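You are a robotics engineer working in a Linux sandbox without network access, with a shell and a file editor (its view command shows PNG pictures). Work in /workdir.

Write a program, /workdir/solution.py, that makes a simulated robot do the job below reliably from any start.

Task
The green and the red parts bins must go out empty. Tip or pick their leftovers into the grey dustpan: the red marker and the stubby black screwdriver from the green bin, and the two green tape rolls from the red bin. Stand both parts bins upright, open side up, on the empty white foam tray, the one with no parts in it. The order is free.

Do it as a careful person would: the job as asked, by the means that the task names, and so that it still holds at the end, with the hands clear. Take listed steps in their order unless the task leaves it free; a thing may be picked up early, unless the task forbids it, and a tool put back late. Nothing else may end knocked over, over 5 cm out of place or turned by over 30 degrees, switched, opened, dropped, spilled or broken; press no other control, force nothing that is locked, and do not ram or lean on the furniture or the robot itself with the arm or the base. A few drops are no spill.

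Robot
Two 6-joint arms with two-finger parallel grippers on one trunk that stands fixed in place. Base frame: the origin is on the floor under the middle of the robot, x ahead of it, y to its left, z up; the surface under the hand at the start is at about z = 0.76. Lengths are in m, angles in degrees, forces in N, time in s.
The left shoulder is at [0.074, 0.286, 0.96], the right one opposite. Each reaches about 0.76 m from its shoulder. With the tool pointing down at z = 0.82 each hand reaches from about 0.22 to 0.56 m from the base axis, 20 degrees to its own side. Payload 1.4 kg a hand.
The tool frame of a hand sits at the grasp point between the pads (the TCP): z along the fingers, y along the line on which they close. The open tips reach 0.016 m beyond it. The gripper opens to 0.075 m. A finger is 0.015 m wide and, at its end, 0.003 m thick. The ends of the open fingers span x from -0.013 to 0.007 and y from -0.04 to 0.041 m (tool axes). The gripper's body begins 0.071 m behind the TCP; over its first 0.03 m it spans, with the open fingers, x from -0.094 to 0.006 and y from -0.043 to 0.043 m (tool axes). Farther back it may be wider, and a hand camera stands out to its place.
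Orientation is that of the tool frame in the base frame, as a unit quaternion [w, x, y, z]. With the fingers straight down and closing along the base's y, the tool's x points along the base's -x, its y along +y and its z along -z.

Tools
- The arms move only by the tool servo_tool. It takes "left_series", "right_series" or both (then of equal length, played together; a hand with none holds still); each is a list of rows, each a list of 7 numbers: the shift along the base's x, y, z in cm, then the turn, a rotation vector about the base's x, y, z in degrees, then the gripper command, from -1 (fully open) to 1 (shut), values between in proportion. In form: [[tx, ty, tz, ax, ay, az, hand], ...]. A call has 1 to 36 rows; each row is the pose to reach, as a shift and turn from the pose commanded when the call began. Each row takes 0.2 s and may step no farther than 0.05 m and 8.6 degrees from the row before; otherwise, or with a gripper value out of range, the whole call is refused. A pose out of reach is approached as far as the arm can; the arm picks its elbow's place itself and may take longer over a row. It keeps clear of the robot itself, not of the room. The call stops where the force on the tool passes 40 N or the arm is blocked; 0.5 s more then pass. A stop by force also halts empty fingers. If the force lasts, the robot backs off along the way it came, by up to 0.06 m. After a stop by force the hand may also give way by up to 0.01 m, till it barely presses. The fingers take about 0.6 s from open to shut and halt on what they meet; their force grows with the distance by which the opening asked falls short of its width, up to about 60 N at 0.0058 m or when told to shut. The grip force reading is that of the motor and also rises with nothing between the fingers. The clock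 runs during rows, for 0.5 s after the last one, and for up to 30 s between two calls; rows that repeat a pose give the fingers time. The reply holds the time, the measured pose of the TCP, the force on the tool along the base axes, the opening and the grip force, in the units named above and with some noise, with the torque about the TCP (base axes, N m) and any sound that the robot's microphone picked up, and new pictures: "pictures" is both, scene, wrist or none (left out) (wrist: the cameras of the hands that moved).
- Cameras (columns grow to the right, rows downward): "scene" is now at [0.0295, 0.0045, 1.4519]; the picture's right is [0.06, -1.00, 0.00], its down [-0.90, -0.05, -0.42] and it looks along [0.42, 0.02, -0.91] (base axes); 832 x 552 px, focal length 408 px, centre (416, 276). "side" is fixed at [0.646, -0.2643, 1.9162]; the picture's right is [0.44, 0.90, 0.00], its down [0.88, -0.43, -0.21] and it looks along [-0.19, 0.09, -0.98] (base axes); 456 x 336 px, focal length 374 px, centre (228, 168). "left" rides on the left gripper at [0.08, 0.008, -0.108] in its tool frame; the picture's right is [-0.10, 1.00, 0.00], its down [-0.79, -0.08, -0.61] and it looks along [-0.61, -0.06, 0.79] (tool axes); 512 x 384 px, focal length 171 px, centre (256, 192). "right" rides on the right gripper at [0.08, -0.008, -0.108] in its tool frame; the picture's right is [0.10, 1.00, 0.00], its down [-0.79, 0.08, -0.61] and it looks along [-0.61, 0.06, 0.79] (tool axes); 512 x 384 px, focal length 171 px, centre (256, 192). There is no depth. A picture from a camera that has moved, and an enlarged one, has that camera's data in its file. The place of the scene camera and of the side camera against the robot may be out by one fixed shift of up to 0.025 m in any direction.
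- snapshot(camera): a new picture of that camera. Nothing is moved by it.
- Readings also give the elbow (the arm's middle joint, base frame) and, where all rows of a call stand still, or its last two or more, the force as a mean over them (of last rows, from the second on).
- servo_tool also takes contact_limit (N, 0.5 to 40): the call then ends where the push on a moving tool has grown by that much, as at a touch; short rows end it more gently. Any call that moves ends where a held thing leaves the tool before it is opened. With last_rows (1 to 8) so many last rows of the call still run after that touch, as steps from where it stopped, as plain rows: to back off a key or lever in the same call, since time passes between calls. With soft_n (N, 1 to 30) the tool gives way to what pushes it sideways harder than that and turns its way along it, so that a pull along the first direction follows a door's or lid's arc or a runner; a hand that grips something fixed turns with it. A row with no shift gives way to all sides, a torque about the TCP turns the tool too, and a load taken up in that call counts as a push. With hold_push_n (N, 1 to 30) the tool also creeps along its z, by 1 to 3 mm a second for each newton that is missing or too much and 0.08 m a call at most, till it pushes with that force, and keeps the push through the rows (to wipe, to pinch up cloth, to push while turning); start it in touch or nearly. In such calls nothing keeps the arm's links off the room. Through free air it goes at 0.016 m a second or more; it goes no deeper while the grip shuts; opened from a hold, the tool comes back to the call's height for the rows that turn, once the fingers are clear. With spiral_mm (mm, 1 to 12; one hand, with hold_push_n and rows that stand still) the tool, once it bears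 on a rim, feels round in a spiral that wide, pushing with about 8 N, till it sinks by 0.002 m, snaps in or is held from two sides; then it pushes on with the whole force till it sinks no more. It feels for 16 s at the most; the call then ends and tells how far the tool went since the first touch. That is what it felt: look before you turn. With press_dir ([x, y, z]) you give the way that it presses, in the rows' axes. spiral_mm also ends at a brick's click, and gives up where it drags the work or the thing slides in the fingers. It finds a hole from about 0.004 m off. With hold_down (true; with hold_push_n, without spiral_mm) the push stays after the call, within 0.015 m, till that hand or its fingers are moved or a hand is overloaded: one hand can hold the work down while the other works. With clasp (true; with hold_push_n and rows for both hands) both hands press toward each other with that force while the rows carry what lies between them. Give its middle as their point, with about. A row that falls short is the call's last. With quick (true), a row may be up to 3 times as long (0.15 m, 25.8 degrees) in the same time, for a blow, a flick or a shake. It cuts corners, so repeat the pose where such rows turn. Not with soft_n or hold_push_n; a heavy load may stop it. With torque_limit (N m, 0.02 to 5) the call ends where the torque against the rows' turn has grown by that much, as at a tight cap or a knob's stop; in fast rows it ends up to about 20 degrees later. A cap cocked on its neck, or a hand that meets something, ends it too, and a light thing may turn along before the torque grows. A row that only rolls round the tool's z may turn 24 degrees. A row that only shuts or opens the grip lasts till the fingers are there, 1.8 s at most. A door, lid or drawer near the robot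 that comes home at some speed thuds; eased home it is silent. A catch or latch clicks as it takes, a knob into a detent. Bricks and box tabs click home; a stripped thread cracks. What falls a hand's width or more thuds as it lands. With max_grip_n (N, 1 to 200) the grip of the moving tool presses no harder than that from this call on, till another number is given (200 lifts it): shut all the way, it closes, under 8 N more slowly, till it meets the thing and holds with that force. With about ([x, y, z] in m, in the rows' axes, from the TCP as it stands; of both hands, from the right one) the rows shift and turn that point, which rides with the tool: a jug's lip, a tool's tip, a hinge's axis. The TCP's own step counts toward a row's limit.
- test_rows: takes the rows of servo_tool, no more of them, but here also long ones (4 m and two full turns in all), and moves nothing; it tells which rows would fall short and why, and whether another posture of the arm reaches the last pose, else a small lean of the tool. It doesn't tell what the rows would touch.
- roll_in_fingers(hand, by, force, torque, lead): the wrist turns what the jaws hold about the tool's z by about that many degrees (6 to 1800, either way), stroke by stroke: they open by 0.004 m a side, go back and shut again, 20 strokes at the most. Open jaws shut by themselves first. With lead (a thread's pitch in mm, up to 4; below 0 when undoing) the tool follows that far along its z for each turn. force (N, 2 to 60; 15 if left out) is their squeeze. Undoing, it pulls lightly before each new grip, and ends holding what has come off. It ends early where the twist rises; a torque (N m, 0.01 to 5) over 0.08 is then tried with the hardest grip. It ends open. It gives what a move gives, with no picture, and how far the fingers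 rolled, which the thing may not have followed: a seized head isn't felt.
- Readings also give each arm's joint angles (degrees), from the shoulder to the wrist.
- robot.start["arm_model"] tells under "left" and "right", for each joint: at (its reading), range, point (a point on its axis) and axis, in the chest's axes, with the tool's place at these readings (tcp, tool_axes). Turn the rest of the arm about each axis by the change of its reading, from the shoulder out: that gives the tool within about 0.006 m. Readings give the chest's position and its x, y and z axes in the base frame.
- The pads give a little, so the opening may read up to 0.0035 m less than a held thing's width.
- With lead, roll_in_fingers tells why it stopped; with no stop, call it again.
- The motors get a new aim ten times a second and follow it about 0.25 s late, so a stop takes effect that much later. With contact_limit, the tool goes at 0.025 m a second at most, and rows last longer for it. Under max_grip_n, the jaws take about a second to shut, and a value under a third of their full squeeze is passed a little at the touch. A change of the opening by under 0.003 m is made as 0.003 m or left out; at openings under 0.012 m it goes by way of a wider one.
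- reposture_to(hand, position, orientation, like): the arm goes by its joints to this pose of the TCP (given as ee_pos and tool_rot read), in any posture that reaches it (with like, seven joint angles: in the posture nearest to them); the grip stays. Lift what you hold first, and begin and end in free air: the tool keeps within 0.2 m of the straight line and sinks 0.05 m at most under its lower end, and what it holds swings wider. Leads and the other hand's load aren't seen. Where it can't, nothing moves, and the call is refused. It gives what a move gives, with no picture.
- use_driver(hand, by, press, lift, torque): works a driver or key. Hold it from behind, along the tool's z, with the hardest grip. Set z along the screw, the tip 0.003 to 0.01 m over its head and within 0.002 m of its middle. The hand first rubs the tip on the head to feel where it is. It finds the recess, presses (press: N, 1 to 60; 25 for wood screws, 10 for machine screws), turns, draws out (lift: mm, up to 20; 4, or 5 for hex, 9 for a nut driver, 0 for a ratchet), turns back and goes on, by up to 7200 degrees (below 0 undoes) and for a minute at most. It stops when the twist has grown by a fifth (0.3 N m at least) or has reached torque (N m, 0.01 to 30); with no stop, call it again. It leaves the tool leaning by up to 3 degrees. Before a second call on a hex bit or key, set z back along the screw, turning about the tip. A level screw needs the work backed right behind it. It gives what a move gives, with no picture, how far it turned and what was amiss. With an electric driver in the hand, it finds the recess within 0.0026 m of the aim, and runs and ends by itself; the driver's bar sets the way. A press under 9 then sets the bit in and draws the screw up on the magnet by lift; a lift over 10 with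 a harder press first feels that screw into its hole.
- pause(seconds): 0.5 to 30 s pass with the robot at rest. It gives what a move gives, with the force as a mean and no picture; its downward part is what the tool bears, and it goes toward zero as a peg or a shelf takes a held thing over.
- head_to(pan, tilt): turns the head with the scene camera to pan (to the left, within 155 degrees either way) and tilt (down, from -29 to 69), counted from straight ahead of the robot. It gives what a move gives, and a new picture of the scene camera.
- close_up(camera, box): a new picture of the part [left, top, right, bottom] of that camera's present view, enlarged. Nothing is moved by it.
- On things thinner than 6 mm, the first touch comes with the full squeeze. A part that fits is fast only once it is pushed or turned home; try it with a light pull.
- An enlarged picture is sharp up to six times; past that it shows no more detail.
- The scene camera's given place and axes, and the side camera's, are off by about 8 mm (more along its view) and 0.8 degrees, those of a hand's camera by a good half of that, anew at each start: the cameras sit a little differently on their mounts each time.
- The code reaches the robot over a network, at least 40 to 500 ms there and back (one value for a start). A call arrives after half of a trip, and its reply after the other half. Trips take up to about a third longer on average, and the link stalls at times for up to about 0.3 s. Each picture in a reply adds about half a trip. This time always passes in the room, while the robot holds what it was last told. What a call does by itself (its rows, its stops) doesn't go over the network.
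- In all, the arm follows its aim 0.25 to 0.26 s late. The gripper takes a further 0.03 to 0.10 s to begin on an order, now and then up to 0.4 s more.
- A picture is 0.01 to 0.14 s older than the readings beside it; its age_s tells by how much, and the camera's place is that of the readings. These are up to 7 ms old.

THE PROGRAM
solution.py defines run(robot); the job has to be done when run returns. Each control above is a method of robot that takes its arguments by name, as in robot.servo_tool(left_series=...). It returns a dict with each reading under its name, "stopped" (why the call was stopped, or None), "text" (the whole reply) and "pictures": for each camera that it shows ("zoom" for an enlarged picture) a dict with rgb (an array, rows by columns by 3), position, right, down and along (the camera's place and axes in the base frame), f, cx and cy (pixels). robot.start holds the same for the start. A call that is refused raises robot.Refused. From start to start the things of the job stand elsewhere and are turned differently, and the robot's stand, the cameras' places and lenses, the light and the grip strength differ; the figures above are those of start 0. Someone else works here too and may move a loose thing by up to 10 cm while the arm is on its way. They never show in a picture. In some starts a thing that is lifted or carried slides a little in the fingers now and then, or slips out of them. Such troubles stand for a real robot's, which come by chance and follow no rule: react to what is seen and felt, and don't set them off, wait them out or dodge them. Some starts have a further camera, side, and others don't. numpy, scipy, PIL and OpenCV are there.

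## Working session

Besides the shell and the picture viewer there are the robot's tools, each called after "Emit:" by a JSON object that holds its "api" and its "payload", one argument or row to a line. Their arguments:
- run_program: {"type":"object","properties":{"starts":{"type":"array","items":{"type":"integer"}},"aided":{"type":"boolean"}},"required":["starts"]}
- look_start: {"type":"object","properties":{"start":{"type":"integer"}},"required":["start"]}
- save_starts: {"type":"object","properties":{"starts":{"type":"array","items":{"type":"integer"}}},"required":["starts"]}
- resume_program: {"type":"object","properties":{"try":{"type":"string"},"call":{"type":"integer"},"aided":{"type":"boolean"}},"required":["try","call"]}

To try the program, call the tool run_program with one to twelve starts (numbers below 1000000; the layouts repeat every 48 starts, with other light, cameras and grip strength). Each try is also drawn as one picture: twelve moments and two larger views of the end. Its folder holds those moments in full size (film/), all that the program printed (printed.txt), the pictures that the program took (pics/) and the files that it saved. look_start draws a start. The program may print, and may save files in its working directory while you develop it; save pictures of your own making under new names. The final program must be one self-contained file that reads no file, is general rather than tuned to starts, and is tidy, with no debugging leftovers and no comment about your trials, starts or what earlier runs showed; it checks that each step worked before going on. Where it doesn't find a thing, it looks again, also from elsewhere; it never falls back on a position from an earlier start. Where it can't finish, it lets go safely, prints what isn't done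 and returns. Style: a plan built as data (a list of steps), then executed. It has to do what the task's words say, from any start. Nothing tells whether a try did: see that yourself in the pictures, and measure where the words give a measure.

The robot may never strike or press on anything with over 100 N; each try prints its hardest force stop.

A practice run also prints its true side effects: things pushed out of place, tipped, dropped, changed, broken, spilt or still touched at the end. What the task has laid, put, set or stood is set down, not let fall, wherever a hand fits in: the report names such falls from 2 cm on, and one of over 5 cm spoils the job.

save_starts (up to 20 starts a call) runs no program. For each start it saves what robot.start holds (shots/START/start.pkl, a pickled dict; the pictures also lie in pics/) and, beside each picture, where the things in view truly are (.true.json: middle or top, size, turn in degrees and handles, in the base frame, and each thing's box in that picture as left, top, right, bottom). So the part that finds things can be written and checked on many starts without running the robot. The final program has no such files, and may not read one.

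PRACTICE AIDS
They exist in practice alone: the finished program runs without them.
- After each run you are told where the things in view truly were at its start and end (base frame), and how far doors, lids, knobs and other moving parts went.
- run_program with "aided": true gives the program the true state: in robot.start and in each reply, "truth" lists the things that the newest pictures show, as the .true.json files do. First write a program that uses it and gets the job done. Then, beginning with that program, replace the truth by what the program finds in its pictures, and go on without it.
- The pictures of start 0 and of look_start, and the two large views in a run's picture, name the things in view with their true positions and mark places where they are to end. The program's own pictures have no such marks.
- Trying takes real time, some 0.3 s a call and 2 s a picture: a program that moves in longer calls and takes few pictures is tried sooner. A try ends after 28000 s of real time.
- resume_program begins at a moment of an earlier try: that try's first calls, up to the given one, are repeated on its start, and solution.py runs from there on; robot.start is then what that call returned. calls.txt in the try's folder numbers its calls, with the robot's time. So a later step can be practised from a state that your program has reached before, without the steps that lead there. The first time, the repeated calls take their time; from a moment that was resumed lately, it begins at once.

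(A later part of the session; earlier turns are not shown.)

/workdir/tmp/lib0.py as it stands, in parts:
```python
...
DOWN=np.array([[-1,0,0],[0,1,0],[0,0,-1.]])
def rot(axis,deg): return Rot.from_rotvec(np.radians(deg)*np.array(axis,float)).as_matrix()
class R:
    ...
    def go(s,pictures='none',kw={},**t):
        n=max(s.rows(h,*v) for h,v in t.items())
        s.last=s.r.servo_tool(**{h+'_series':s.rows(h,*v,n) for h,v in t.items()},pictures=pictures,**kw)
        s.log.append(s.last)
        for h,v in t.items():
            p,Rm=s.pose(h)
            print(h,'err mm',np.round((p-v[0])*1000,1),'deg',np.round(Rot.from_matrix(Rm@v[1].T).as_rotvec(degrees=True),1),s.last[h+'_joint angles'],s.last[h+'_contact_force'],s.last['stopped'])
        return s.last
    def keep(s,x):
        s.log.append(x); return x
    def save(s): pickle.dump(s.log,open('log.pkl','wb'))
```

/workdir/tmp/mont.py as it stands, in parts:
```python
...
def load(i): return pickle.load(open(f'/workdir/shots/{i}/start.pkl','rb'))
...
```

Emit:
{"api": "run_program", "payload": {
  "starts": [0],
  "aided": true
}}

```text
start 0: the program ran to its end; ended at 4 s after 2 calls; force stops 0; side effects: none; picture: runs/003_start0/film.png
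truly, at the start (base frame, m): stubby screwdriver middle [0.43, -0.153, 0.78], turned 90.0 degrees; dustpan middle [0.382, 0.262, 0.792], turned 0.0 degrees; marker pen middle [0.345, -0.153, 0.773], turned -180.0 degrees; insulating tape middle [0.35, 0.017, 0.773], turned -88.0 degrees; insulating tape middle [0.45, 0.021, 0.773], turned -88.0 degrees; green parts bin middle [0.365, -0.153, 0.822], turned 90.0 degrees; side base tray top [0.46, -0.47, 0.78], turned -90.0 degrees; red reject bin middle [0.4, 0.019, 0.822], turned -88.0 degrees; side base tray middle [0.46, -0.47, 0.774], turned -90.0 degrees
truly, at the end (base frame, m): stubby screwdriver middle [0.43, -0.153, 0.78], turned 90.0 degrees; dustpan middle [0.382, 0.262, 0.792], turned 0.0 degrees; marker pen middle [0.345, -0.153, 0.773], turned -180.0 degrees; insulating tape middle [0.35, 0.017, 0.773], turned -88.0 degrees; insulating tape middle [0.45, 0.021, 0.773], turned -88.0 degrees; green parts bin middle [0.365, -0.153, 0.822], turned 90.0 degrees; side base tray top [0.46, -0.47, 0.78], turned -90.0 degrees; red reject bin middle [0.4, 0.019, 0.822], turned -88.0 degrees; side base tray middle [0.46, -0.47, 0.774], turned -90.0 degrees
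 1.0327]
left_tool_rot: [0.004, -0.201, 0.98, 0.002]
left_contact_force: [1.9, -0.7, 0.0]
left_wrist_torque: [0.08, -0.02, 0.04]
left_width: 0.075
left_grasp_force: 0.1
left_joint angles: [-7.9, -5.9, 0.0, 98.0, 87.4, 90.2, 15.3]
left_elbow: [0.0529, 0.2989, 1.2231]
right_ee_pos: [0.2638, -0.4409, 1.0334]
right_tool_rot: [0.002, 0.217, 0.976, -0.001]
right_contact_force: [-1.4, 1.1, -1.2]
right_wrist_torque: [0.0, 0.01, 0.01]
right_width: 0.075
right_grasp_force: 0.1
right_joint angles: [-33.2, 5.1, 0.0, 87.0, 87.7, 90.0, -8.1]
right_elbow: [0.096, -0.3241, 1.223]
chest position: [0.0001, -0.0, 0.9602]
chest axes: [[1.0, 0.0, 0.0], [0.0, 1.0, 0.0], [0.0, 0.0, 1.0]]
head pan, tilt: [0.0, 58.1]
dict_keys(['stopped', 'text', 't', 'left_ee_pos', 'left_tool_rot', 'left_contact_force', 'left_wrist_torque', 'left_width', 'left_grasp_force', 'left_joint angles', 'left_elbow', 'right_ee_pos', 'right_tool_rot', 'right_contact_force', 'right_wrist_torque', 'right_width', 'right_grasp_force', 'right_joint angles', 'right_elbow', 'chest position', 'chest axes', 'head pan, tilt', 'truth', 'pictures'])
[{'name': 'stubby screwdriver', 'centre': [0.43, -0.153, 0.78], 'size': [0.095, 0.036, 0.033], 'yaw': 90.0, 'tilt': 0, 'foot_top_z': [0.764, 0.797], 'handles': [[0.43, -0.179, 0.78]]}, {'name': 'dustpan', 'centre': [0.382, 0.262, 0.792], 'size': [0.343, 0.245, 0.064], 'yaw': 0.0, 'tilt': 0, 'foot_top_z': [0.76, 0.824], 'handles': [[0.264, 0.262, 0.809]]}, {'name': 'marker pen', 'centre': [0.345, -0.153, 0.773], 'size': [0.135, 0.02, 0.018], 'yaw': -180.0, 'tilt': 0, 'foot_top_z': [0.764, 0.782]}, {'name': 'insulating tape', 'centre': [0.35, 0.017, 0.773], 'size': [0.062, 0.062, 0.019], 'yaw': -88.0, 'tilt': 0, 'foot_top_z': [0.764, 0.783]}, {'name': 'insulating tape', 'centre': [0.45, 0.021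, 0.773], 'size': [0.062, 0.062, 0.019], 'yaw': -88.0, 'tilt': 0, 'foot_top_z': [0.764, 0.783]}, {'name': 'green parts bin', 'centre': [0.365, -0.153, 0.822], 'size': [0.15, 0.235, 0.125], 'yaw': 90.0, 'tilt': 0, 'foot_top_z': [0.76, 0.885], 'handles': [[0.479, -0.152, 0.825]]}, {'name': 'side base tray', 'top': [0.46, -0.47, 0.78], 'size': [0.36, 0.33], 'yaw': -90.0}, {'name': 'red reject bin', 'centre': [0.4, 0.019, 0.822], 'size': [0.15, 0.235, 0.125], 'yaw': -88.0, 'tilt': 0, 'foot_top_z': [0.76, 0.885], 'handles': [[0.286, 0.015, 0.825]]}, {'name': 'side base tray', 'centre': [0.46, -0.47, 0.774], 'size': [0.394, 0.362, 0.028], 'yaw': -90.0, 'tilt': 0, 'foot_top_z': [0.76, 0.788]}]
```

```bash
cd /workdir; ls -R runs/003_start0; head -c 2500 runs/003_start0/printed.txt; cat runs/003_start0/calls.txt
```

```text
runs/003_start0:
calls.txt
film
film.png
log.pkl
pics
printed.txt
solution.py

runs/003_start0/film:
00_0s.png
01_0s.png
02_2s.png
03_2s.png
04_2s.png
05_2s.png
06_4s.png
07_4s.png
08_4s.png
09_4s.png
10_4s.png
11_4s.png

runs/003_start0/pics:
000_left.json
000_left.png
000_right.json
000_right.png
000_scene.json
000_scene.png
000_side.json
000_side.png
001_left.json
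001_left.png
001_right.json
001_right.png
001_scene.json
001_scene.png
002_scene.json
002_scene.png
left err mm [   9.1 -183.3  -17.3] deg [  0.4  -0.4 -16.8] [-7.9, -5.9, 0.0, 98.0, 87.4, 90.2, 15.3] [2.0, -0.9, 1.3] None
right err mm [ 13.7 109.  -16.6] deg [-0.2 -0.2 14.9] [-33.2, 5.1, 0.0, 87.0, 87.7, 90.1, -8.1] [0.1, -0.2, 0.2] None
t: 2.2
left_ee_pos: [0.2591, 0.3167, 1.0327]
left_tool_rot: [0.004, -0.201, 0.98, 0.002]
left_contact_force: [2.0, -0.9, 1.3]
left_wrist_torque: [0.09, -0.04, 0.04]
left_width: 0.075
left_grasp_force: 0.1
left_joint angles: [-7.9, -5.9, 0.0, 98.0, 87.4, 90.2, 15.3]
left_elbow: [0.0529, 0.2989, 1.2231]
left hand out of reach, approached as far as the arm can: row 8 (row 8: joint 4 at its end (1 is at the shoulder); short by 0.038 m and 3.0 degrees)
right_ee_pos: [0.2637, -0.441, 1.0334]
right_tool_rot: [0.002, 0.217, 0.976, -0.001]
right_contact_force: [0.1, -0.2, 0.2]
right_wrist_torque: [0.06, 0.03, -0.02]
right_width: 0.075
right_grasp_force: 0.0
right_joint angles: [-33.2, 5.1, 0.0, 87.0, 87.7, 90.1, -8.1]
right_elbow: [0.096, -0.3241, 1.223]
right hand out of reach, approached as far as the arm can: row 8 (row 8: joint 4 at its end (1 is at the shoulder); short by 0.012 m and 2.0 degrees)
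left joints allow a turn about the tool's z of: [70.0, -30.0]
right joints allow a turn about the tool's z of: [130.0, -110.0]
chest position: [0.0001, -0.0, 0.9602]
chest axes: [[1.0, 0.0, 0.0], [0.0, 1.0, 0.0], [0.0, 0.0, 1.0]]
head pan, tilt: [3.4, 65.0]
t: 3.5
left_ee_pos: [0.259, 0.3167, 1.0327]
left_tool_rot: [0.004, -0.201, 0.98, 0.002]
left_contact_force: [1.9, -0.7, 0.0]
left_wrist_torque: [0.08, -0.02, 0.04]
left_width: 0.075
left_grasp_force: 0.1
left_joint angles: [-7.9, -5.9, 0.0, 98.0, 87.4, 90.2, 15.3]
left_elbow: [0.0529, 0.2989, 1.2231]
right_ee_pos: [0.2638, -0.4409, 1.0334]
right_tool_rot: [0.002, 0.217, 0.976, -0.001]
right_contact_force: [-1.4, 1.1, -1.2]
right_wrist_torque: [0.0, 0.01, 0.01]
right_width: 0.075
right_grasp_force: 0.1
right_joint angles: [-33.2, 5.1, 0.0, 87.0, 87.7, 90.0, -8.1]
right_elbow: [0.096, -0.3241, 1.223]
chest position: [0.0001, -0.0, 0.9602]
chest axes: [[1.0, 0.0, 0.0], [0.0, 1.0, 0.0], [0.0, 0.0, 1.0]]
head pan, tilt: [0.0, 58.1]
dict_keys(['stopped', 'text', 't', 'left_ee_pos', 'left_tool_rot', 'left_contact_force', 'left_wrist_torque', 'left_width', 'left_grasp_force', 'left_joint angles', 'left_elbow', 'right_ee_pos', 'right_tool_rot', 'right_contact_force', 'right_wrist_torque', 'right_width', 'right_grasp_force', 'right_joint angles', 'right_elbow', 'chest position', 'chest ax1 2.2 s servo_tool
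2 3.5 s head_to
```

View /workdir/runs/003_start0/pics/002_scene.png

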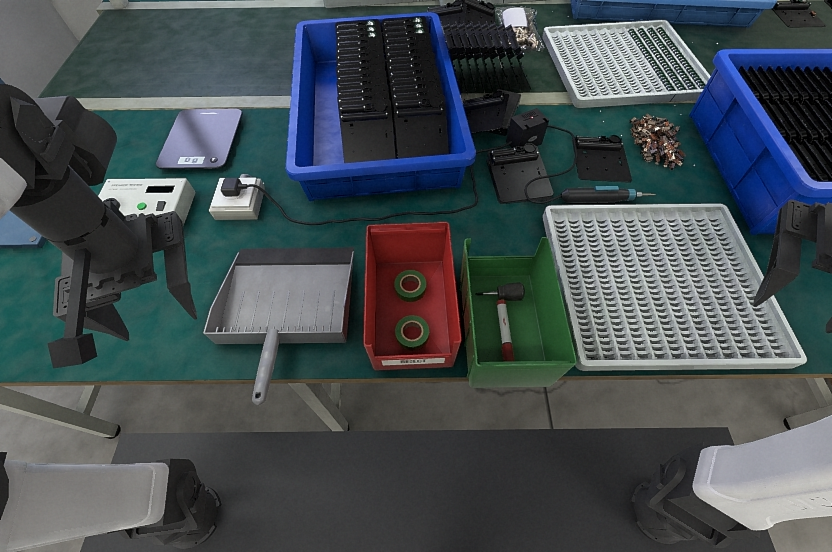

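```bash
cd /workdir; cat > tmp/kin.py <<'E'
import numpy as np
from scipy.spatial.transform import Rotation as Rot
def aa(axis,ang):
    x,y,z=axis; c,s=np.cos(ang),np.sin(ang); C=1-c
    return np.array([[c+x*x*C,x*y*C-z*s,x*z*C+y*s],[y*x*C+z*s,c+y*y*C,y*z*C-x*s],[z*x*C-y*s,z*y*C+x*s,c+z*z*C]])
class Kin:
    J=[0,1,3,4,5,6]
    def __init__(s,start,h):
        m=start['arm_model'][h]; c=np.array(start['chest position']); A=np.array(start['chest axes']).T
        s.at=np.array(m['at'])[s.J]; s.rng=np.array(m['range'])[s.J]
        s.pt=np.array(m['point'])[s.J]@A.T+c; ax=np.array(m['axis'])[s.J]@A.T; s.ax=ax/np.linalg.norm(ax,axis=1)[:,None]
        s.tcp=A@np.array(m['tcp'])+c; s.R0=Rot.from_matrix(A@np.array(m['tool_axes']).T).as_matrix()
    def fk(s,q,full=False):
        R=np.eye(3); t=np.zeros(3); P=[];A=[]
        for i in range(6):
            P.append(R@s.pt[i]+t); A.append(R@s.ax[i])
            r=aa(s.ax[i],np.radians(q[i]-s.at[i])); t=t+R@(s.pt[i]-r@s.pt[i]); R=R@r
        if full: return R@s.tcp+t,R@s.R0,np.array(P),np.array(A)
        return R@s.tcp+t,R@s.R0
    def ik(s,p,Rt,q0=None,it=60):
        q=s.at.copy() if q0 is None else np.array(q0,float)
        for k in range(it):
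            pp,RR,P,A=s.fk(q,True)
            e=np.r_[p-pp,0.2*Rot.from_matrix(Rt@RR.T).as_rotvec()]
            if np.linalg.norm(e)<1e-4: break
            J=np.c_[np.cross(A,pp-P),0.2*A].T
            d=J.T@np.linalg.solve(J@J.T+1e-4*np.eye(6),e)
            d*=min(1,0.4/np.abs(d).max())
            q=np.clip(q+np.degrees(d),s.rng[:,0],s.rng[:,1])
        return q,np.linalg.norm(e)
E
cat > tmp/t1.py <<'E'
import sys; sys.path.insert(0,'/workdir/tmp')
from kin import *; from lib0 import *
s=pickle.load(open('/workdir/shots/0/start.pkl','rb'))
for h in('left','right'):
    K=Kin(s,h)
    p,R,P,A=K.fk(np.array([0,0,90,0,90,0.]),True)
    print(h,p.round(4),'\n',R.round(3),'\n',P.round(4),'\n',A.round(3))
    p,R,P,A=K.fk(np.array([0,0,90,88,90,0.]),True)
    print(h,p.round(4),'\n',R.round(3),'\n',P.round(4),'\n',A.round(3))
K=Kin(s,'left')
print(K.fk([-7.9, -5.9, 98.0, 87.4, 90.2, 15.3])[0])
for z in (0.78,0.86,0.9,0.95,1.0,1.05):
  for tilt in (0,10,20,30,45):
    Rt=rot([0,1,0],-tilt)@DOWN
    ok=[x for x in np.arange(0.1,0.9,0.01) if K.ik(np.array([x,0.3,z]),Rt)[1]<1e-3]
    print(z,tilt,(round(min(ok)-.06,2),round(max(ok)-.06,2)) if ok else None)
E
python3 tmp/t1.py
```

```text
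left [0.5655 0.2999 1.2401] 
 [[-0.  0.  1.]
 [-0.  1. -0.]
 [-1. -0. -0.]] 
 [[0.0602 0.3    0.9193]
 [0.0802 0.3    0.9602]
 [0.0802 0.3    1.2242]
 [0.3252 0.2999 1.2842]
 [0.3992 0.2999 1.3236]
 [0.4345 0.2999 1.2841]] 
 [[ 0.  0. -1.]
 [ 0.  1.  0.]
 [ 0.  1.  0.]
 [ 0.  1.  0.]
 [ 0. -0.  1.]
 [-1.  0.  0.]]
left [0.2895 0.3    1.0425] 
 [[-0.999  0.     0.035]
 [ 0.     1.    -0.   ]
 [-0.035 -0.    -0.999]] 
 [[0.0602 0.3    0.9193]
 [0.0802 0.3    0.9602]
 [0.0802 0.3    1.2242]
 [0.3252 0.2999 1.2842]
 [0.3672 0.2999 1.2116]
 [0.3289 0.3    1.1749]] 
 [[ 0.     0.    -1.   ]
 [ 0.     1.     0.   ]
 [ 0.     1.     0.   ]
 [ 0.     1.     0.   ]
 [ 0.999 -0.     0.035]
 [-0.035  0.     0.999]]
right [ 0.5653 -0.3001  1.2402] 
 [[-0.  0.  1.]
 [ 0.  1. -0.]
 [-1.  0. -0.]] 
 [[ 0.06   -0.3     0.9193]
 [ 0.08   -0.3     0.9602]
 [ 0.0801 -0.3     1.2242]
 [ 0.325  -0.3     1.2842]
 [ 0.399  -0.3001  1.3237]
 [ 0.4343 -0.3001  1.2842]] 
 [[ 0.  0.  1.]
 [ 0.  1.  0.]
 [ 0.  1. -0.]
 [ 0.  1.  0.]
 [-0.  0. -1.]
 [ 1. -0. -0.]]
right [ 0.2895 -0.3     1.0425] 
 [[-0.999  0.     0.035]
 [ 0.     1.     0.   ]
 [-0.035  0.    -0.999]] 
 [[ 0.06   -0.3     0.9193]
 [ 0.08   -0.3     0.9602]
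 [ 0.0801 -0.3     1.2242]
 [ 0.325  -0.3     1.2842]
 [ 0.3671 -0.3001  1.2117]
 [ 0.3288 -0.3     1.1749]] 
 [[ 0.     0.     1.   ]
 [ 0.     1.     0.   ]
 [ 0.     1.    -0.   ]
 [ 0.     1.     0.   ]
 [-0.999  0.    -0.035]
 [ 0.035  0.    -0.999]]
[0.2592652  0.31644465 1.03305559]
0.78 0 (np.float64(0.04), np.float64(0.49))
0.78 10 (np.float64(0.08), np.float64(0.53))
0.78 20 (np.float64(0.12), np.float64(0.57))
0.78 30 (np.float64(0.18), np.float64(0.61))
0.78 45 (np.float64(0.25), np.float64(0.67))
0.86 0 (np.float64(0.04), np.float64(0.47))
0.86 10 (np.float64(0.04), np.float64(0.51))
0.86 20 (np.float64(0.04), np.float64(0.55))
0.86 30 (np.float64(0.06), np.float64(0.6))
0.86 45 (np.float64(0.13), np.float64(0.66))
0.9 0 (np.float64(0.04), np.float64(0.45))
0.9 10 (np.float64(0.04), np.float64(0.5))
0.9 20 (np.float64(0.04), np.float64(0.54))
0.9 30 (np.float64(0.04), np.float64(0.59))
0.9 45 (np.float64(0.11), np.float64(0.65))
0.95 0 (np.float64(0.04), np.float64(0.41))
0.95 10 (np.float64(0.04), np.float64(0.47))
0.95 20 (np.float64(0.04), np.float64(0.52))
0.95 30 (np.float64(0.05), np.float64(0.57))
0.95 45 (np.float64(0.07), np.float64(0.64))
1.0 0 (np.float64(0.09), np.float64(0.35))
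1.0 10 (np.float64(0.07), np.float64(0.43))
1.0 20 (np.float64(0.06), np.float64(0.49))
1.0 30 (np.float64(0.05), np.float64(0.54))
1.0 45 (np.float64(0.07), np.float64(0.61))
1.05 0 None
1.05 10 (np.float64(0.15), np.float64(0.36))
1.05 20 (np.float64(0.1), np.float64(0.45))
1.05 30 (np.float64(0.08), np.float64(0.5))
1.05 45 (np.float64(0.05), np.float64(0.58))
```

```bash
cd /workdir; cat >> tmp/lib0.py <<'E'
def R2q(Rm):
    q=Rot.from_matrix(Rm).as_quat(); return [q[3],q[0],q[1],q[2]]
def px(p,P):
    d=np.array(P)-p['position']; return np.stack([d@p['right'],d@p['down']],-1)/(d@p['along'])[...,None]*p['f']+[p['cx'],p['cy']]
E
cat tmp/lib0.py > solution.py; cat >> solution.py <<'E'
def run(robot):
    r=R(robot)
    r.go(left=([0.27,0.50,1.0],rot([0,0,1],40)@DOWN),right=([0.27,-0.55,1.0],rot([0,0,1],-40)@DOWN))
    x=r.keep(robot.head_to(pan=0,tilt=58))
    p=x['pictures']['scene']
    for t in x['truth']:
        if t['name'] in('dustpan','green parts bin','red reject bin','side base tray') and 'centre' in t:
            c=px(p,t['centre']); w=100 if t['name']!='side base tray' else 150
            z=r.keep(robot.close_up(camera='scene',box=[int(c[0]-w),int(c[1]-w),min(832,int(c[0]+w)),int(c[1]+w)]))
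            print(z['text']); print({k:(v if k!='rgb' else v.shape) for k,v in z['pictures']['zoom'].items()})
    P=np.array([0.30,-0.07,1.08]); v=np.array([0.30,0,1.08])-p['position']; v/=np.linalg.norm(v)
    zt=np.array([0,-1.,0])
    for roll in (0,90,180):
        xt=rot(zt,roll)@(-v); xt-=zt*(xt@zt); xt/=np.linalg.norm(xt)
        Rm=np.c_[xt,np.cross(zt,xt),zt]
        try:
            r.last=r.keep(robot.reposture_to(hand='left',position=list(P),orientation=R2q(Rm)))
        except robot.Refused as e:
            print('ref',roll,e); continue
        print(r.last['text'])
        for g in ((-1,1) if roll==0 else (-1,)):
            r.g['left']=g
            r.last=r.keep(robot.servo_tool(left_series=[[0,0,0,0,0,0,g]]*3,pictures='both'))
            c=px(p,[0.30,0.02,1.08]);w=160
            r.keep(robot.close_up(camera='scene',box=[int(c[0]-w),int(c[1]-w*.8),min(832,int(c[0]+w)),int(c[1]+w*.8)]))
    r.save()
E
```

```text
(no output)
```

Emit:
{"api": "run_program", "payload": {
  "starts": [0],
  "aided": true
}}

```text
start 0: the program ran to its end; ended at 11 s after 13 calls; force stops 0; side effects: none; picture: runs/004_start0/film.png
truly, at the start (base frame, m): stubby screwdriver middle [0.43, -0.153, 0.78], turned 90.0 degrees; dustpan middle [0.382, 0.262, 0.792], turned 0.0 degrees; marker pen middle [0.345, -0.153, 0.773], turned -180.0 degrees; insulating tape middle [0.35, 0.017, 0.773], turned -88.0 degrees; insulating tape middle [0.45, 0.021, 0.773], turned -88.0 degrees; green parts bin middle [0.365, -0.153, 0.822], turned 90.0 degrees; side base tray top [0.46, -0.47, 0.78], turned -90.0 degrees; red reject bin middle [0.4, 0.019, 0.822], turned -88.0 degrees; side base tray middle [0.46, -0.47, 0.774], turned -90.0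 degrees
truly, at the end (base frame, m): stubby screwdriver middle [0.43, -0.153, 0.78], turned 90.0 degrees; dustpan middle [0.382, 0.262, 0.792], turned 0.0 degrees; marker pen middle [0.345, -0.153, 0.773], turned -180.0 degrees; insulating tape middle [0.35, 0.017, 0.773], turned -88.0 degrees; insulating tape middle [0.45, 0.021, 0.773], turned -88.0 degrees; green parts bin middle [0.365, -0.153, 0.822], turned 90.0 degrees; side base tray top [0.46, -0.47, 0.78], turned -90.0 degrees; red reject bin middle [0.4, 0.019, 0.822], turned -88.0 degrees; side base tray middle [0.46, -0.47, 0.774], turned -90.0 degrees; finished base middle [0.643, -0.743, 0.833], turned 179.0 degrees
truly, parts that move: tester's power switch turns from -12 (shut) to 12 (open) degrees: -12 at the start, -12 to -12 on the way, -12 at the end; green test button slides from 0 (shut) to 3 (open) mm: -0 at the start, -0 to -0 on the way, -0 at the end
0.118, 'rgb': (552, 832, 3)}
2.76 times; it has an f, cx and cy of its own
{'position': array([ 4.180e-02, -1.000e-04,  1.462e+00]), 'right': array([-0.0017, -1.    ,  0.    ]), 'down': array([-0.8473,  0.0015, -0.5311]), 'along': array([ 0.5311, -0.0009, -0.8473]), 'f': 1125.3, 'cx': 178.6, 'cy': 173.9, 'age_s': 0.134, 'rgb': (552, 832, 3)}
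2.76 times; it has an f, cx and cy of its own
{'position': array([ 4.180e-02, -1.000e-04,  1.462e+00]), 'right': array([-0.0017, -1.    ,  0.    ]), 'down': array([-0.8473,  0.0015, -0.5311]), 'along': array([ 0.5311, -0.0009, -0.8473]), 'f': 1125.3, 'cx': 446.4, 'cy': 220.8, 'age_s': 0.117, 'rgb': (552, 832, 3)}
1.84 times; it has an f, cx and cy of its own
{'position': array([ 4.180e-02, -1.000e-04,  1.462e+00]), 'right': array([-0.0017, -1.    ,  0.    ]), 'down': array([-0.8473,  0.0015, -0.5311]), 'along': array([ 0.5311, -0.0009, -0.8473]), 'f': 750.2, 'cx': 66.6, 'cy': 266.8, 'age_s': 0.134, 'rgb': (552, 832, 3)}
ref 0 it found no way there; nothing moved
t: 6.6
left_ee_pos: [0.3033, -0.0708, 1.0776]
left_tool_rot: [0.208, 0.203, 0.68, -0.673]
left_contact_force: [4.8, -3.3, 1.2]
left_wrist_torque: [0.08, 0.1, 0.08]
left_width: 0.075
left_grasp_force: 0.0
left_joint angles: [36.3, 6.2, 0.0, 125.5, -41.0, 36.8, 55.7]
left_elbow: [0.0991, 0.2711, 1.222]
right_ee_pos: [0.2683, -0.55, 0.9998]
right_tool_rot: [0.001, 0.342, 0.94, -0.002]
right_contact_force: [-2.3, 2.9, -2.6]
right_wrist_torque: [-0.05, -0.04, 0.0]
right_width: 0.075
right_grasp_force: 0.2
right_joint angles: [-48.9, 21.8, 0.0, 74.0, 84.0, 90.1, -9.0]
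right_elbow: [0.1368, -0.3891, 1.205]
chest position: [0.0001, -0.0, 0.9602]
chest axes: [[1.0, 0.0, 0.0], [0.0, 1.0, 0.0], [0.0, 0.0, 1.0]]
head pan, tilt: [-0.1, 57.9]
t: 9.4
left_ee_pos: [0.3022, -0.071, 1.0802]
left_tool_rot: [0.624, 0.623, 0.332, -0.335]
left_contact_force: [3.3, -2.9, -0.5]
left_wrist_torque: [0.05, 0.07, -0.01]
left_width: 0.075
left_grasp_force: 0.1
left_joint angles: [43.1, -5.0, 0.0, 133.9, -39.2, 42.9, -33.5]
left_elbow: [0.0578, 0.3019, 1.223]
right_ee_pos: [0.2683, -0.5501, 0.9998]
right_tool_rot: [0.001, 0.342, 0.94, -0.002]
right_contact_force: [-2.3, 3.6, -2.6]
right_wrist_torque: [0.0, -0.03, -0.03]
right_width: 0.075
right_grasp_force: 0.0
right_joint angles: [-49.0, 21.8, 0.0, 74.0, 84.0, 90.1, -9.0]
right_elbow: [0.1368, -0.3891, 1.205]
chest position: [0.0001, -0.0, 0.9602]
chest axes: [[1.0, 0.0, 0.0], [0.0, 1.0, 0.0], [0.0, 0.0, 1.0]]
head pan, tilt: [-0.1, 57.9]
```

```bash
cd /workdir; ls runs/004_start0/pics; cat runs/004_start0/calls.txt; python3 - <<'E'
import cv2,numpy as np,glob
fs=sorted(glob.glob('/workdir/runs/004_start0/pics/*zoom*.png'))
print(fs)
im=[cv2.imread(f) for f in fs]
cv2.imwrite('/workdir/tmp/a.png',np.vstack([np.hstack(im[:2]),np.hstack(im[2:4])]))
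cv2.imwrite('/workdir/tmp/b.png',np.hstack(im[4:6]))
E
```

```text
000_left.json
000_left.png
000_right.json
000_right.png
000_scene.json
000_scene.png
000_side.json
000_side.png
002_scene.json
002_scene.png
003_zoom.json
003_zoom.png
004_zoom.json
004_zoom.png
005_zoom.json
005_zoom.png
006_zoom.json
006_zoom.png
009_left.json
009_left.png
009_scene.json
009_scene.png
010_zoom.json
010_zoom.png
012_left.json
012_left.png
012_scene.json
012_scene.png
013_zoom.json
013_zoom.png
1 3.0 s servo_tool
2 4.2 s head_to
3 4.3 s close_up
4 4.5 s close_up
5 4.6 s close_up
6 4.8 s close_up
7 6.6 s reposture_to
8 7.8 s servo_tool
9 8.0 s close_up
10 9.4 s reposture_to
11 10.6 s servo_tool
12 10.8 s close_up
['/workdir/runs/004_start0/pics/003_zoom.png', '/workdir/runs/004_start0/pics/004_zoom.png', '/workdir/runs/004_start0/pics/005_zoom.png', '/workdir/runs/004_start0/pics/006_zoom.png', '/workdir/runs/004_start0/pics/010_zoom.png', '/workdir/runs/004_start0/pics/013_zoom.png']
```

View /workdir/tmp/a.png

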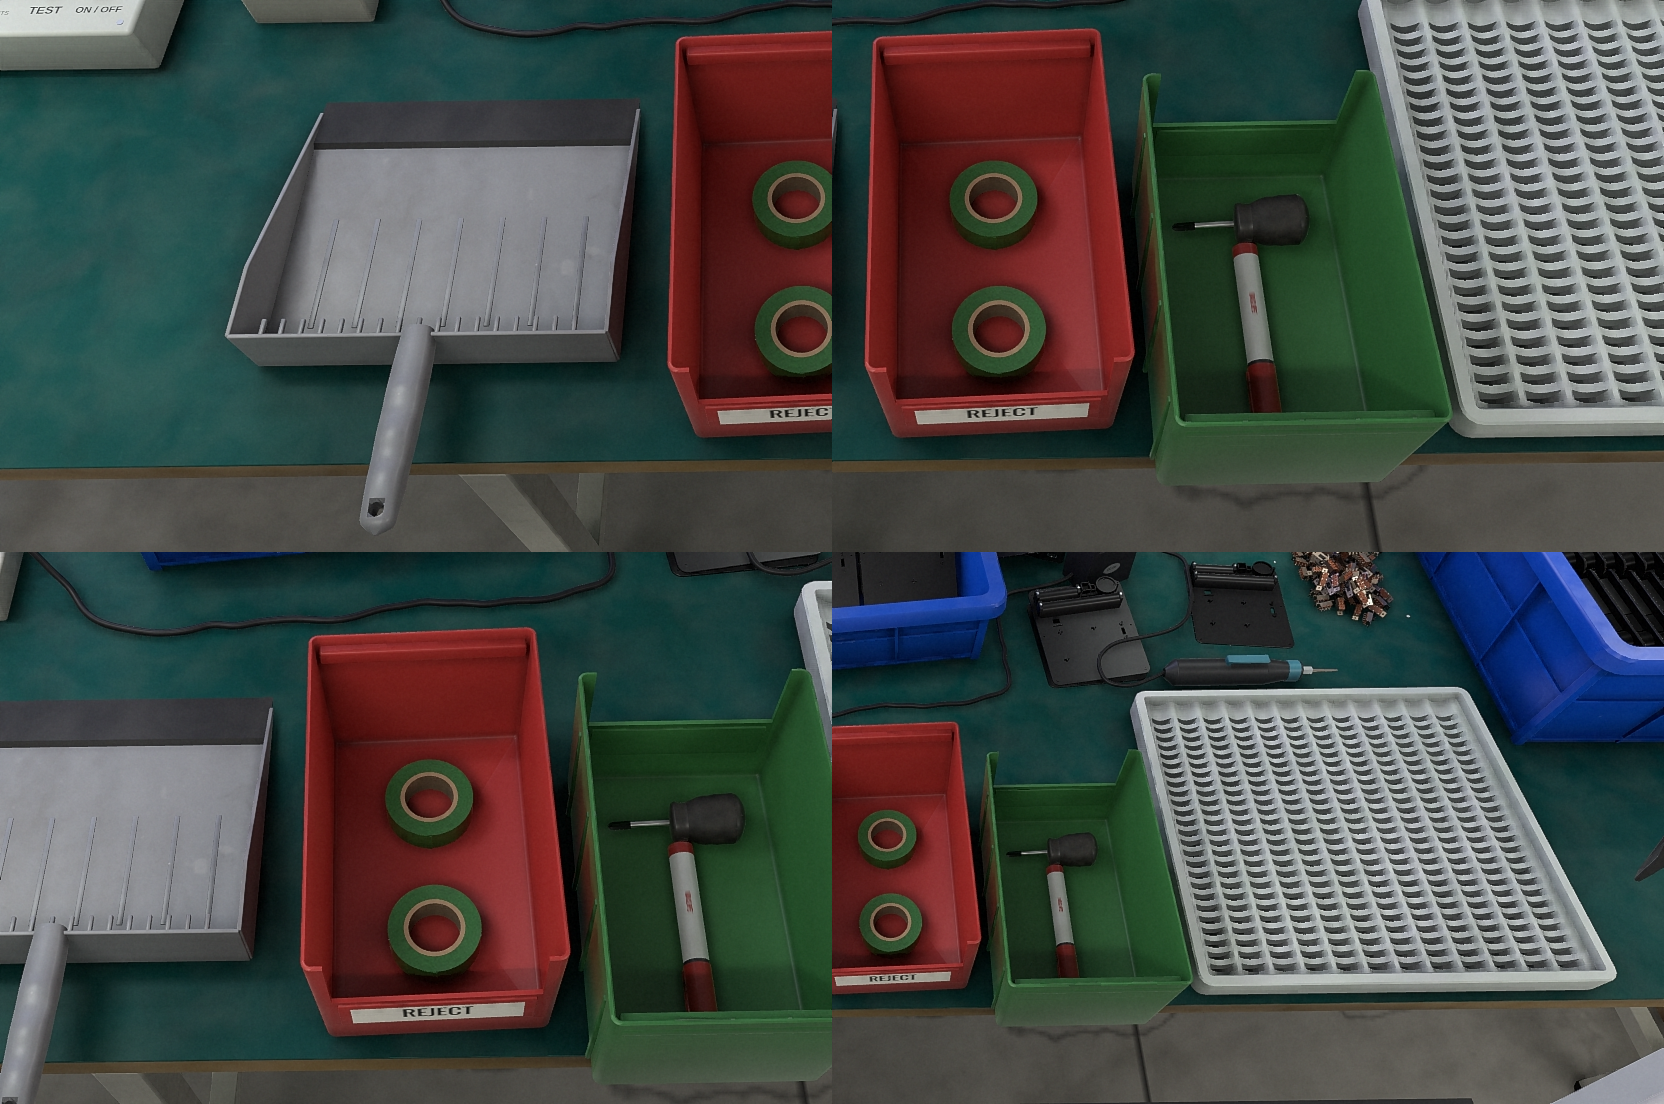

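View /workdir/tmp/b.png

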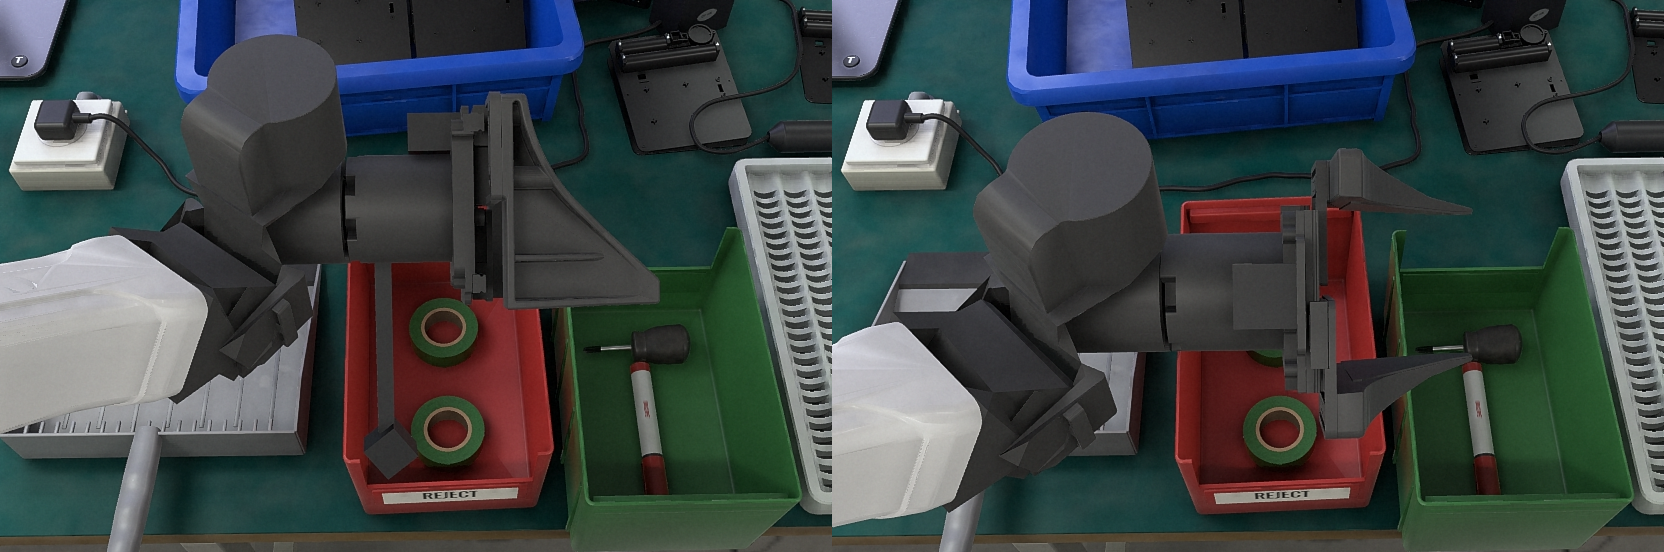

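```bash
cd /workdir
cat tmp/lib0.py > solution.py; cat >> solution.py <<'E'
def run(robot):
    r=R(robot)
    r.go(left=([0.27,0.50,1.0],rot([0,0,1],40)@DOWN),right=([0.27,-0.55,1.0],rot([0,0,1],-40)@DOWN))
    x=r.keep(robot.head_to(pan=0,tilt=58))
    p=x['pictures']['scene']
    T={t['name']:t for t in x['truth'] if 'centre' in t}
    g=T['green parts bin']; c=np.array(g['centre']); yaw=g['yaw']%180-90
    Z=rot([0,0,1],yaw)
    def zoom(P,w=130):
        c=px(p,P); r.keep(robot.close_up(camera='scene',box=[int(c[0]-w*1.5),int(c[1]-w),int(c[0]+w*1.5),int(c[1]+w)]))
    zoom([c[0],c[1]+0.09,0.82],100)
    r.g['right']=0
    Rg=Z@rot([0,1,0],-25)@DOWN
    P=c+Z@[0,-0.072,0]; P[2]=0.865
    r.go(right=([P[0],-0.40,0.96],rot([0,0,1],60)@rot([0,1,0],-15)@DOWN),pictures='wrist')
    r.keep(robot.close_up(camera='right',box=[128,40,384,232]))
    r.go(right=(P+[0,0,0.1],Rg),pictures='wrist')
    r.keep(robot.close_up(camera='right',box=[128,40,384,232]))
    r.go(right=(P+[0,0,0.05],Rg),pictures='wrist')
    r.go(right=(P,Rg),pictures='wrist')
    r.g['right']=1
    x=r.last=r.keep(robot.servo_tool(right_series=[[0,0,0,0,0,0,1]]*3,pictures='both'))
    def tr(x):
        print(x['right_width'],x['right_grasp_force'],x['right_contact_force'],x['right_wrist_torque'],x['right_ee_pos'])
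        for t in x['truth']:
            if t['name'][:5] in('green','marke','stubb'): print('   ',t)
    tr(x)
    for dz in (0.02,0.06,0.14):
        tr(r.go(right=(P+[0,0,dz],Rg),pictures='both'))
    zoom(P+[0,0.07,0.1])
    tr(r.go(right=(P+[-0.08,0,0.16],rot([0,0,1],70)@Rg),pictures='both'))
    zoom(P+[-0.12,0.03,0.12])
    tr(r.go(right=(P+[0,0,0.15],Rg),pictures='both'))
    tr(r.go(right=(P,Rg),pictures='both'))
    r.g['right']=0
    tr(r.keep(robot.servo_tool(right_series=[[0,0,0,0,0,0,0]]*3,pictures='both')))
    tr(r.go(right=(P+[0,0,0.1],Rg),pictures='both'))
    r.save()
E
```

```text
(no output)
```

Emit:
{"api": "run_program", "payload": {
  "starts": [4],
  "aided": true
}}

```text
start 4: the program ran to its end; ended at 30 s after 20 calls; force stops 0; side effects: none; picture: runs/005_start4/film.png
truly, at the start (base frame, m): stubby screwdriver middle [0.395, -0.12, 0.78], turned -90.0 degrees; dustpan middle [0.432, 0.312, 0.792], turned 0.0 degrees; marker pen middle [0.48, -0.12, 0.773], turned 0.0 degrees; insulating tape middle [0.559, 0.077, 0.773], turned 91.0 degrees; insulating tape middle [0.459, 0.076, 0.773], turned 91.0 degrees; green parts bin middle [0.46, -0.12, 0.822], turned -90.0 degrees; side base tray top [0.51, -0.42, 0.78], turned -90.0 degrees; red reject bin middle [0.509, 0.077, 0.822], turned 91.0 degrees; side base tray middle [0.51, -0.42, 0.774], turned -90.0 degrees
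truly, at the end (base frame, m): stubby screwdriver middle [0.393, -0.127, 0.78], turned -91.0 degrees; dustpan middle [0.432, 0.312, 0.792], turned 0.0 degrees; marker pen middle [0.478, -0.137, 0.772], turned -1.0 degrees; insulating tape middle [0.559, 0.077, 0.773], turned 91.0 degrees; insulating tape middle [0.459, 0.076, 0.773], turned 91.0 degrees; green parts bin middle [0.458, -0.129, 0.822], turned -91.0 degrees; side base tray top [0.51, -0.42, 0.78], turned -90.0 degrees; red reject bin middle [0.509, 0.077, 0.822], turned 91.0 degrees; side base tray middle [0.51, -0.42, 0.774], turned -90.0 degrees; screwdriver trigger middle [0.73, -0.365, 0.797], turned to -0.0 degrees (shut 0.0, open 5.0); electric screwdriver middle [0.73, -0.357, 0.776], turned -90.0 degrees; base cover middle [0.802, -0.187, 0.782], turned -82.0 degrees; base cover middle [0.8, -0.185, 0.769], turned -84.0 degrees; screwdriver bit middle [0.73, -0.45, 0.776], turned to -0.0 degrees (shut 0.0, open 360.0); screwdriver lead middle [0.843, -0.278, 0.769]; power supply cord middle [0.74, 0.094, 0.768]
truly, parts that move: screwdriver trigger turns from 0 (shut) to 5 (open) degrees: -0 at the start, -0 to -0 on the way, -0 at the end; screwdriver bit turns from 0 (shut) to 360 (open) degrees: -0 at the start, -0 to -0 on the way, -0 at the end
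: [0.383, -0.133, 0.92], 'size': [0.095, 0.036, 0.033], 'yaw': -92.0, 'tilt': 5, 'foot_top_z': [0.899, 0.941], 'handles': [[0.384, -0.107, 0.917]]}
    {'name': 'marker pen', 'centre': [0.468, -0.144, 0.912], 'size': [0.135, 0.02, 0.018], 'yaw': -1.0, 'tilt': 49, 'foot_top_z': [0.898, 0.926]}
    {'name': 'green parts bin', 'centre': [0.448, -0.131, 0.962], 'size': [0.15, 0.235, 0.125], 'yaw': -92.0, 'tilt': 5, 'foot_top_z': [0.892, 1.032], 'handles': [[0.334, -0.128, 0.964]]}
right err mm [-2.1  0.1 10. ] deg [-0.1 -0.5 -0.1] [16.5, 21.6, 0.0, 104.1, 29.8, 97.2, 15.1] [1.3, 0.4, 0.9] None
0.0029 52.8 [1.3, 0.4, 0.9] [0.0, 0.4, 0.05] [0.4579, -0.1919, 0.875]
    {'name': 'stubby screwdriver', 'centre': [0.393, -0.126, 0.785], 'size': [0.095, 0.036, 0.033], 'yaw': -92.0, 'tilt': 3, 'foot_top_z': [0.765, 0.804], 'handles': [[0.394, -0.1, 0.783]]}
    {'name': 'marker pen', 'centre': [0.478, -0.136, 0.777], 'size': [0.135, 0.02, 0.018], 'yaw': -1.0, 'tilt': 51, 'foot_top_z': [0.763, 0.791]}
    {'name': 'green parts bin', 'centre': [0.458, -0.125, 0.827], 'size': [0.15, 0.235, 0.125], 'yaw': -91.0, 'tilt': 3, 'foot_top_z': [0.76, 0.894], 'handles': [[0.344, -0.122, 0.829]]}
0.0378 0.1 [2.5, 1.4, 0.6] [-0.13, 0.08, 0.07] [0.4641, -0.1885, 0.8752]
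    {'name': 'stubby screwdriver', 'centre': [0.393, -0.127, 0.78], 'size': [0.095, 0.036, 0.033], 'yaw': -91.0, 'tilt': 0, 'foot_top_z': [0.764, 0.797], 'handles': [[0.394, -0.101, 0.78]]}
    {'name': 'marker pen', 'centre': [0.478, -0.137, 0.772], 'size': [0.135, 0.02, 0.018], 'yaw': -1.0, 'tilt': 54, 'foot_top_z': [0.758, 0.786]}
    {'name': 'green parts bin', 'centre': [0.458, -0.129, 0.822], 'size': [0.15, 0.235, 0.125], 'yaw': -91.0, 'tilt': 0, 'foot_top_z': [0.76, 0.885], 'handles': [[0.344, -0.126, 0.825]]}
right err mm [ 8.6  6.4 -3.4] deg [ 1.3 -1.6 -0.1] [16.5, 18.8, 0.0, 88.0, 47.2, 96.2, 15.4] [0.8, -0.3, -3.0] None
0.0378 0.0 [0.8, -0.3, -3.0] [-0.03, -0.13, 0.0] [0.4686, -0.1856, 0.9616]
    {'name': 'stubby screwdriver', 'centre': [0.393, -0.127, 0.78], 'size': [0.095, 0.036, 0.033], 'yaw': -91.0, 'tilt': 0, 'foot_top_z': [0.764, 0.797], 'handles': [[0.394, -0.101, 0.78]]}
    {'name': 'marker pen', 'centre': [0.478, -0.137, 0.772], 'size': [0.135, 0.02, 0.018], 'yaw': -1.0, 'tilt': 54, 'foot_top_z': [0.758, 0.786]}
    {'name': 'green parts bin', 'centre': [0.458, -0.129, 0.822], 'size': [0.15, 0.235, 0.125], 'yaw': -91.0, 'tilt': 0, 'foot_top_z': [0.76, 0.885], 'handles': [[0.344, -0.126, 0.825]]}
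```

```bash
cd /workdir; cut -c1-190 runs/005_start4/printed.txt | grep -v "stubby" | sed "s/'size': \[[^]]*\], //; s/, 'handles.*//" | head -34; ls runs/005_start4/pics | grep png | tr '\n' ' '
```

```text
left err mm [-0.5 -2.   2.8] deg [0.4 0.2 0.1] [-42.8, 13.2, 0.0, 84.5, 82.1, 90.4, -2.7] [-3.3, -5.6, -4.0] None
right err mm [-1.7  3.3  0.4] deg [-0.5 -0.2  0. ] [-48.5, 21.0, 0.0, 75.0, 83.6, 90.2, -8.6] [-3.1, 4.4, -3.4] None
right err mm [ 0.8 -6.2  1.1] deg [-0.9  0.2 -0.6] [-14.6, 31.4, 0.0, 67.5, 76.9, 76.4, -73.5] [-6.7, 1.9, -2.7] None
right err mm [-0.9  1.8 -4.3] deg [0.5 0.3 1.3] [16.2, 18.3, 0.0, 88.5, 49.1, 95.7, 13.9] [0.5, -0.9, -0.9] None
right err mm [2.4 0.7 8.4] deg [ 0.2 -1.2 -0.2] [16.4, 18.7, 0.0, 96.7, 39.2, 97.1, 15.0] [1.0, 0.0, 2.5] None
right err mm [ 1.1 -0.6 -0.9] deg [-0.  -0.2 -0.4] [16.2, 23.3, 0.0, 104.2, 28.2, 97.0, 15.0] [-3.8, -1.1, 1.1] None
0.0032 52.7 [-1.0, -0.5, 3.8] [0.6, -0.14, 0.19] [0.4607, -0.1899, 0.8635]
    {'name': 'marker pen', 'centre': [0.48, -0.13, 0.772], 'yaw': 0.0, 'tilt': 54, 'foot_top_z': [0.758, 0.786]}
    {'name': 'green parts bin', 'centre': [0.46, -0.122, 0.823], 'yaw': -90.0, 'tilt': 0, 'foot_top_z': [0.76, 0.885]
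right err mm [ -1.1   2.1 -12.7] deg [0.2 0.8 0.2] [16.5, 23.0, 0.0, 102.5, 31.1, 96.5, 15.0] [-0.8, -0.9, -5.1] None
0.0029 52.7 [-0.8, -0.9, -5.1] [0.09, -0.36, 0.13] [0.4589, -0.1899, 0.8723]
    {'name': 'marker pen', 'centre': [0.478, -0.132, 0.777], 'yaw': -1.0, 'tilt': 51, 'foot_top_z': [0.762, 0.791]}
    {'name': 'green parts bin', 'centre': [0.459, -0.121, 0.827], 'yaw': -91.0, 'tilt': 3, 'foot_top_z': [0.76, 0.894]
right err mm [-10.1  -6.7 -13.7] deg [-2.5  3.7 -0.2] [16.3, 21.0, 0.0, 95.3, 43.8, 98.2, 14.6] [-0.8, 0.9, -7.5] None
0.0029 52.7 [-0.8, 0.9, -7.5] [-0.18, -0.07, 0.0] [0.4499, -0.1987, 0.9113]
    {'name': 'marker pen', 'centre': [0.464, -0.147, 0.811], 'yaw': -1.0, 'tilt': 48, 'foot_top_z': [0.794, 0.829]}
    {'name': 'green parts bin', 'centre': [0.448, -0.133, 0.862], 'yaw': -91.0, 'tilt': 7, 'foot_top_z': [0.785, 0.94]
right err mm [ 4.7 -2.5  4.2] deg [-0.9 -0.5 -0.2] [16.2, 19.6, 0.0, 75.7, 60.3, 97.8, 14.5] [-4.0, -0.4, -7.5] None
0.0029 52.6 [-4.0, -0.4, -7.5] [-0.29, -0.16, -0.03] [0.4647, -0.1945, 1.0092]
    {'name': 'marker pen', 'centre': [0.486, -0.139, 0.912], 'yaw': -1.0, 'tilt': 49, 'foot_top_z': [0.897, 0.926]}
    {'name': 'green parts bin', 'centre': [0.466, -0.127, 0.962], 'yaw': -92.0, 'tilt': 5, 'foot_top_z': [0.892, 1.031]
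right err mm [9.7 2.  6.8] deg [1.6 1.6 0.1] [13.4, 10.7, 0.0, 80.9, 75.0, 67.5, -53.7] [-4.4, 0.9, -7.4] None
0.0029 53.4 [-4.4, 0.9, -7.4] [-0.12, -0.36, -0.09] [0.3897, -0.19, 1.0318]
    {'name': 'marker pen', 'centre': [0.331, -0.15, 0.939], 'yaw': 69.0, 'tilt': 56, 'foot_top_z': [0.925, 0.954]}
    {'name': 'green parts bin', 'centre': [0.318, -0.166, 0.99], 'yaw': -21.0, 'tilt': 2, 'foot_top_z': [0.924, 1.056]
right err mm [-12.6  -4.2  -2. ] deg [-1.4  0.6  0. ] [16.8, 16.8, 0.0, 78.4, 61.6, 98.1, 14.7] [-5.5, -1.9, -7.1] None
0.0029 53.3 [-5.5, -1.9, -7.1] [-0.25, -0.11, 0.05] [0.4474, -0.1962, 1.013]
    {'name': 'marker pen', 'centre': [0.468, -0.144, 0.912], 'yaw': -1.0, 'tilt': 49, 'foot_top_z': [0.898, 0.926]}
    {'name': 'green parts bin', 'centre': [0.448, -0.131, 0.962], 'yaw': -92.0, 'tilt': 5, 'foot_top_z': [0.892, 1.032]
right err mm [-2.1  0.1 10. ] deg [-0.1 -0.5 -0.1] [16.5, 21.6, 0.0, 104.1, 29.8, 97.2, 15.1] [1.3, 0.4, 0.9] None
0.0029 52.8 [1.3, 0.4, 0.9] [0.0, 0.4, 0.05] [0.4579, -0.1919, 0.875]
    {'name': 'marker pen', 'centre': [0.478, -0.136, 0.777], 'yaw': -1.0, 'tilt': 51, 'foot_top_z': [0.763, 0.791]}
    {'name': 'green parts bin', 'centre': [0.458, -0.125, 0.827], 'yaw': -91.0, 'tilt': 3, 'foot_top_z': [0.76, 0.894]
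0.0378 0.1 [2.5, 1.4, 0.6] [-0.13, 0.08, 0.07] [0.4641, -0.1885, 0.8752]
000_left.png 000_right.png 000_scene.png 000_side.png 002_scene.png 003_zoom.png 004_right.png 005_zoom.png 006_right.png 008_zoom.png 009_right.png 010_right.png 011_right.png 011_scene.png 012_right.png 012_scene.png 013_right.png 013_scene.png 014_right.png 014_scene.png 015_zoom.png 016_right.png 016_scene.png 017_zoom.png 018_right.png 018_scene.png 019_right.png 019_scene.png 020_right.png 020_scene.png 021_right.png 021_scene.png 
```

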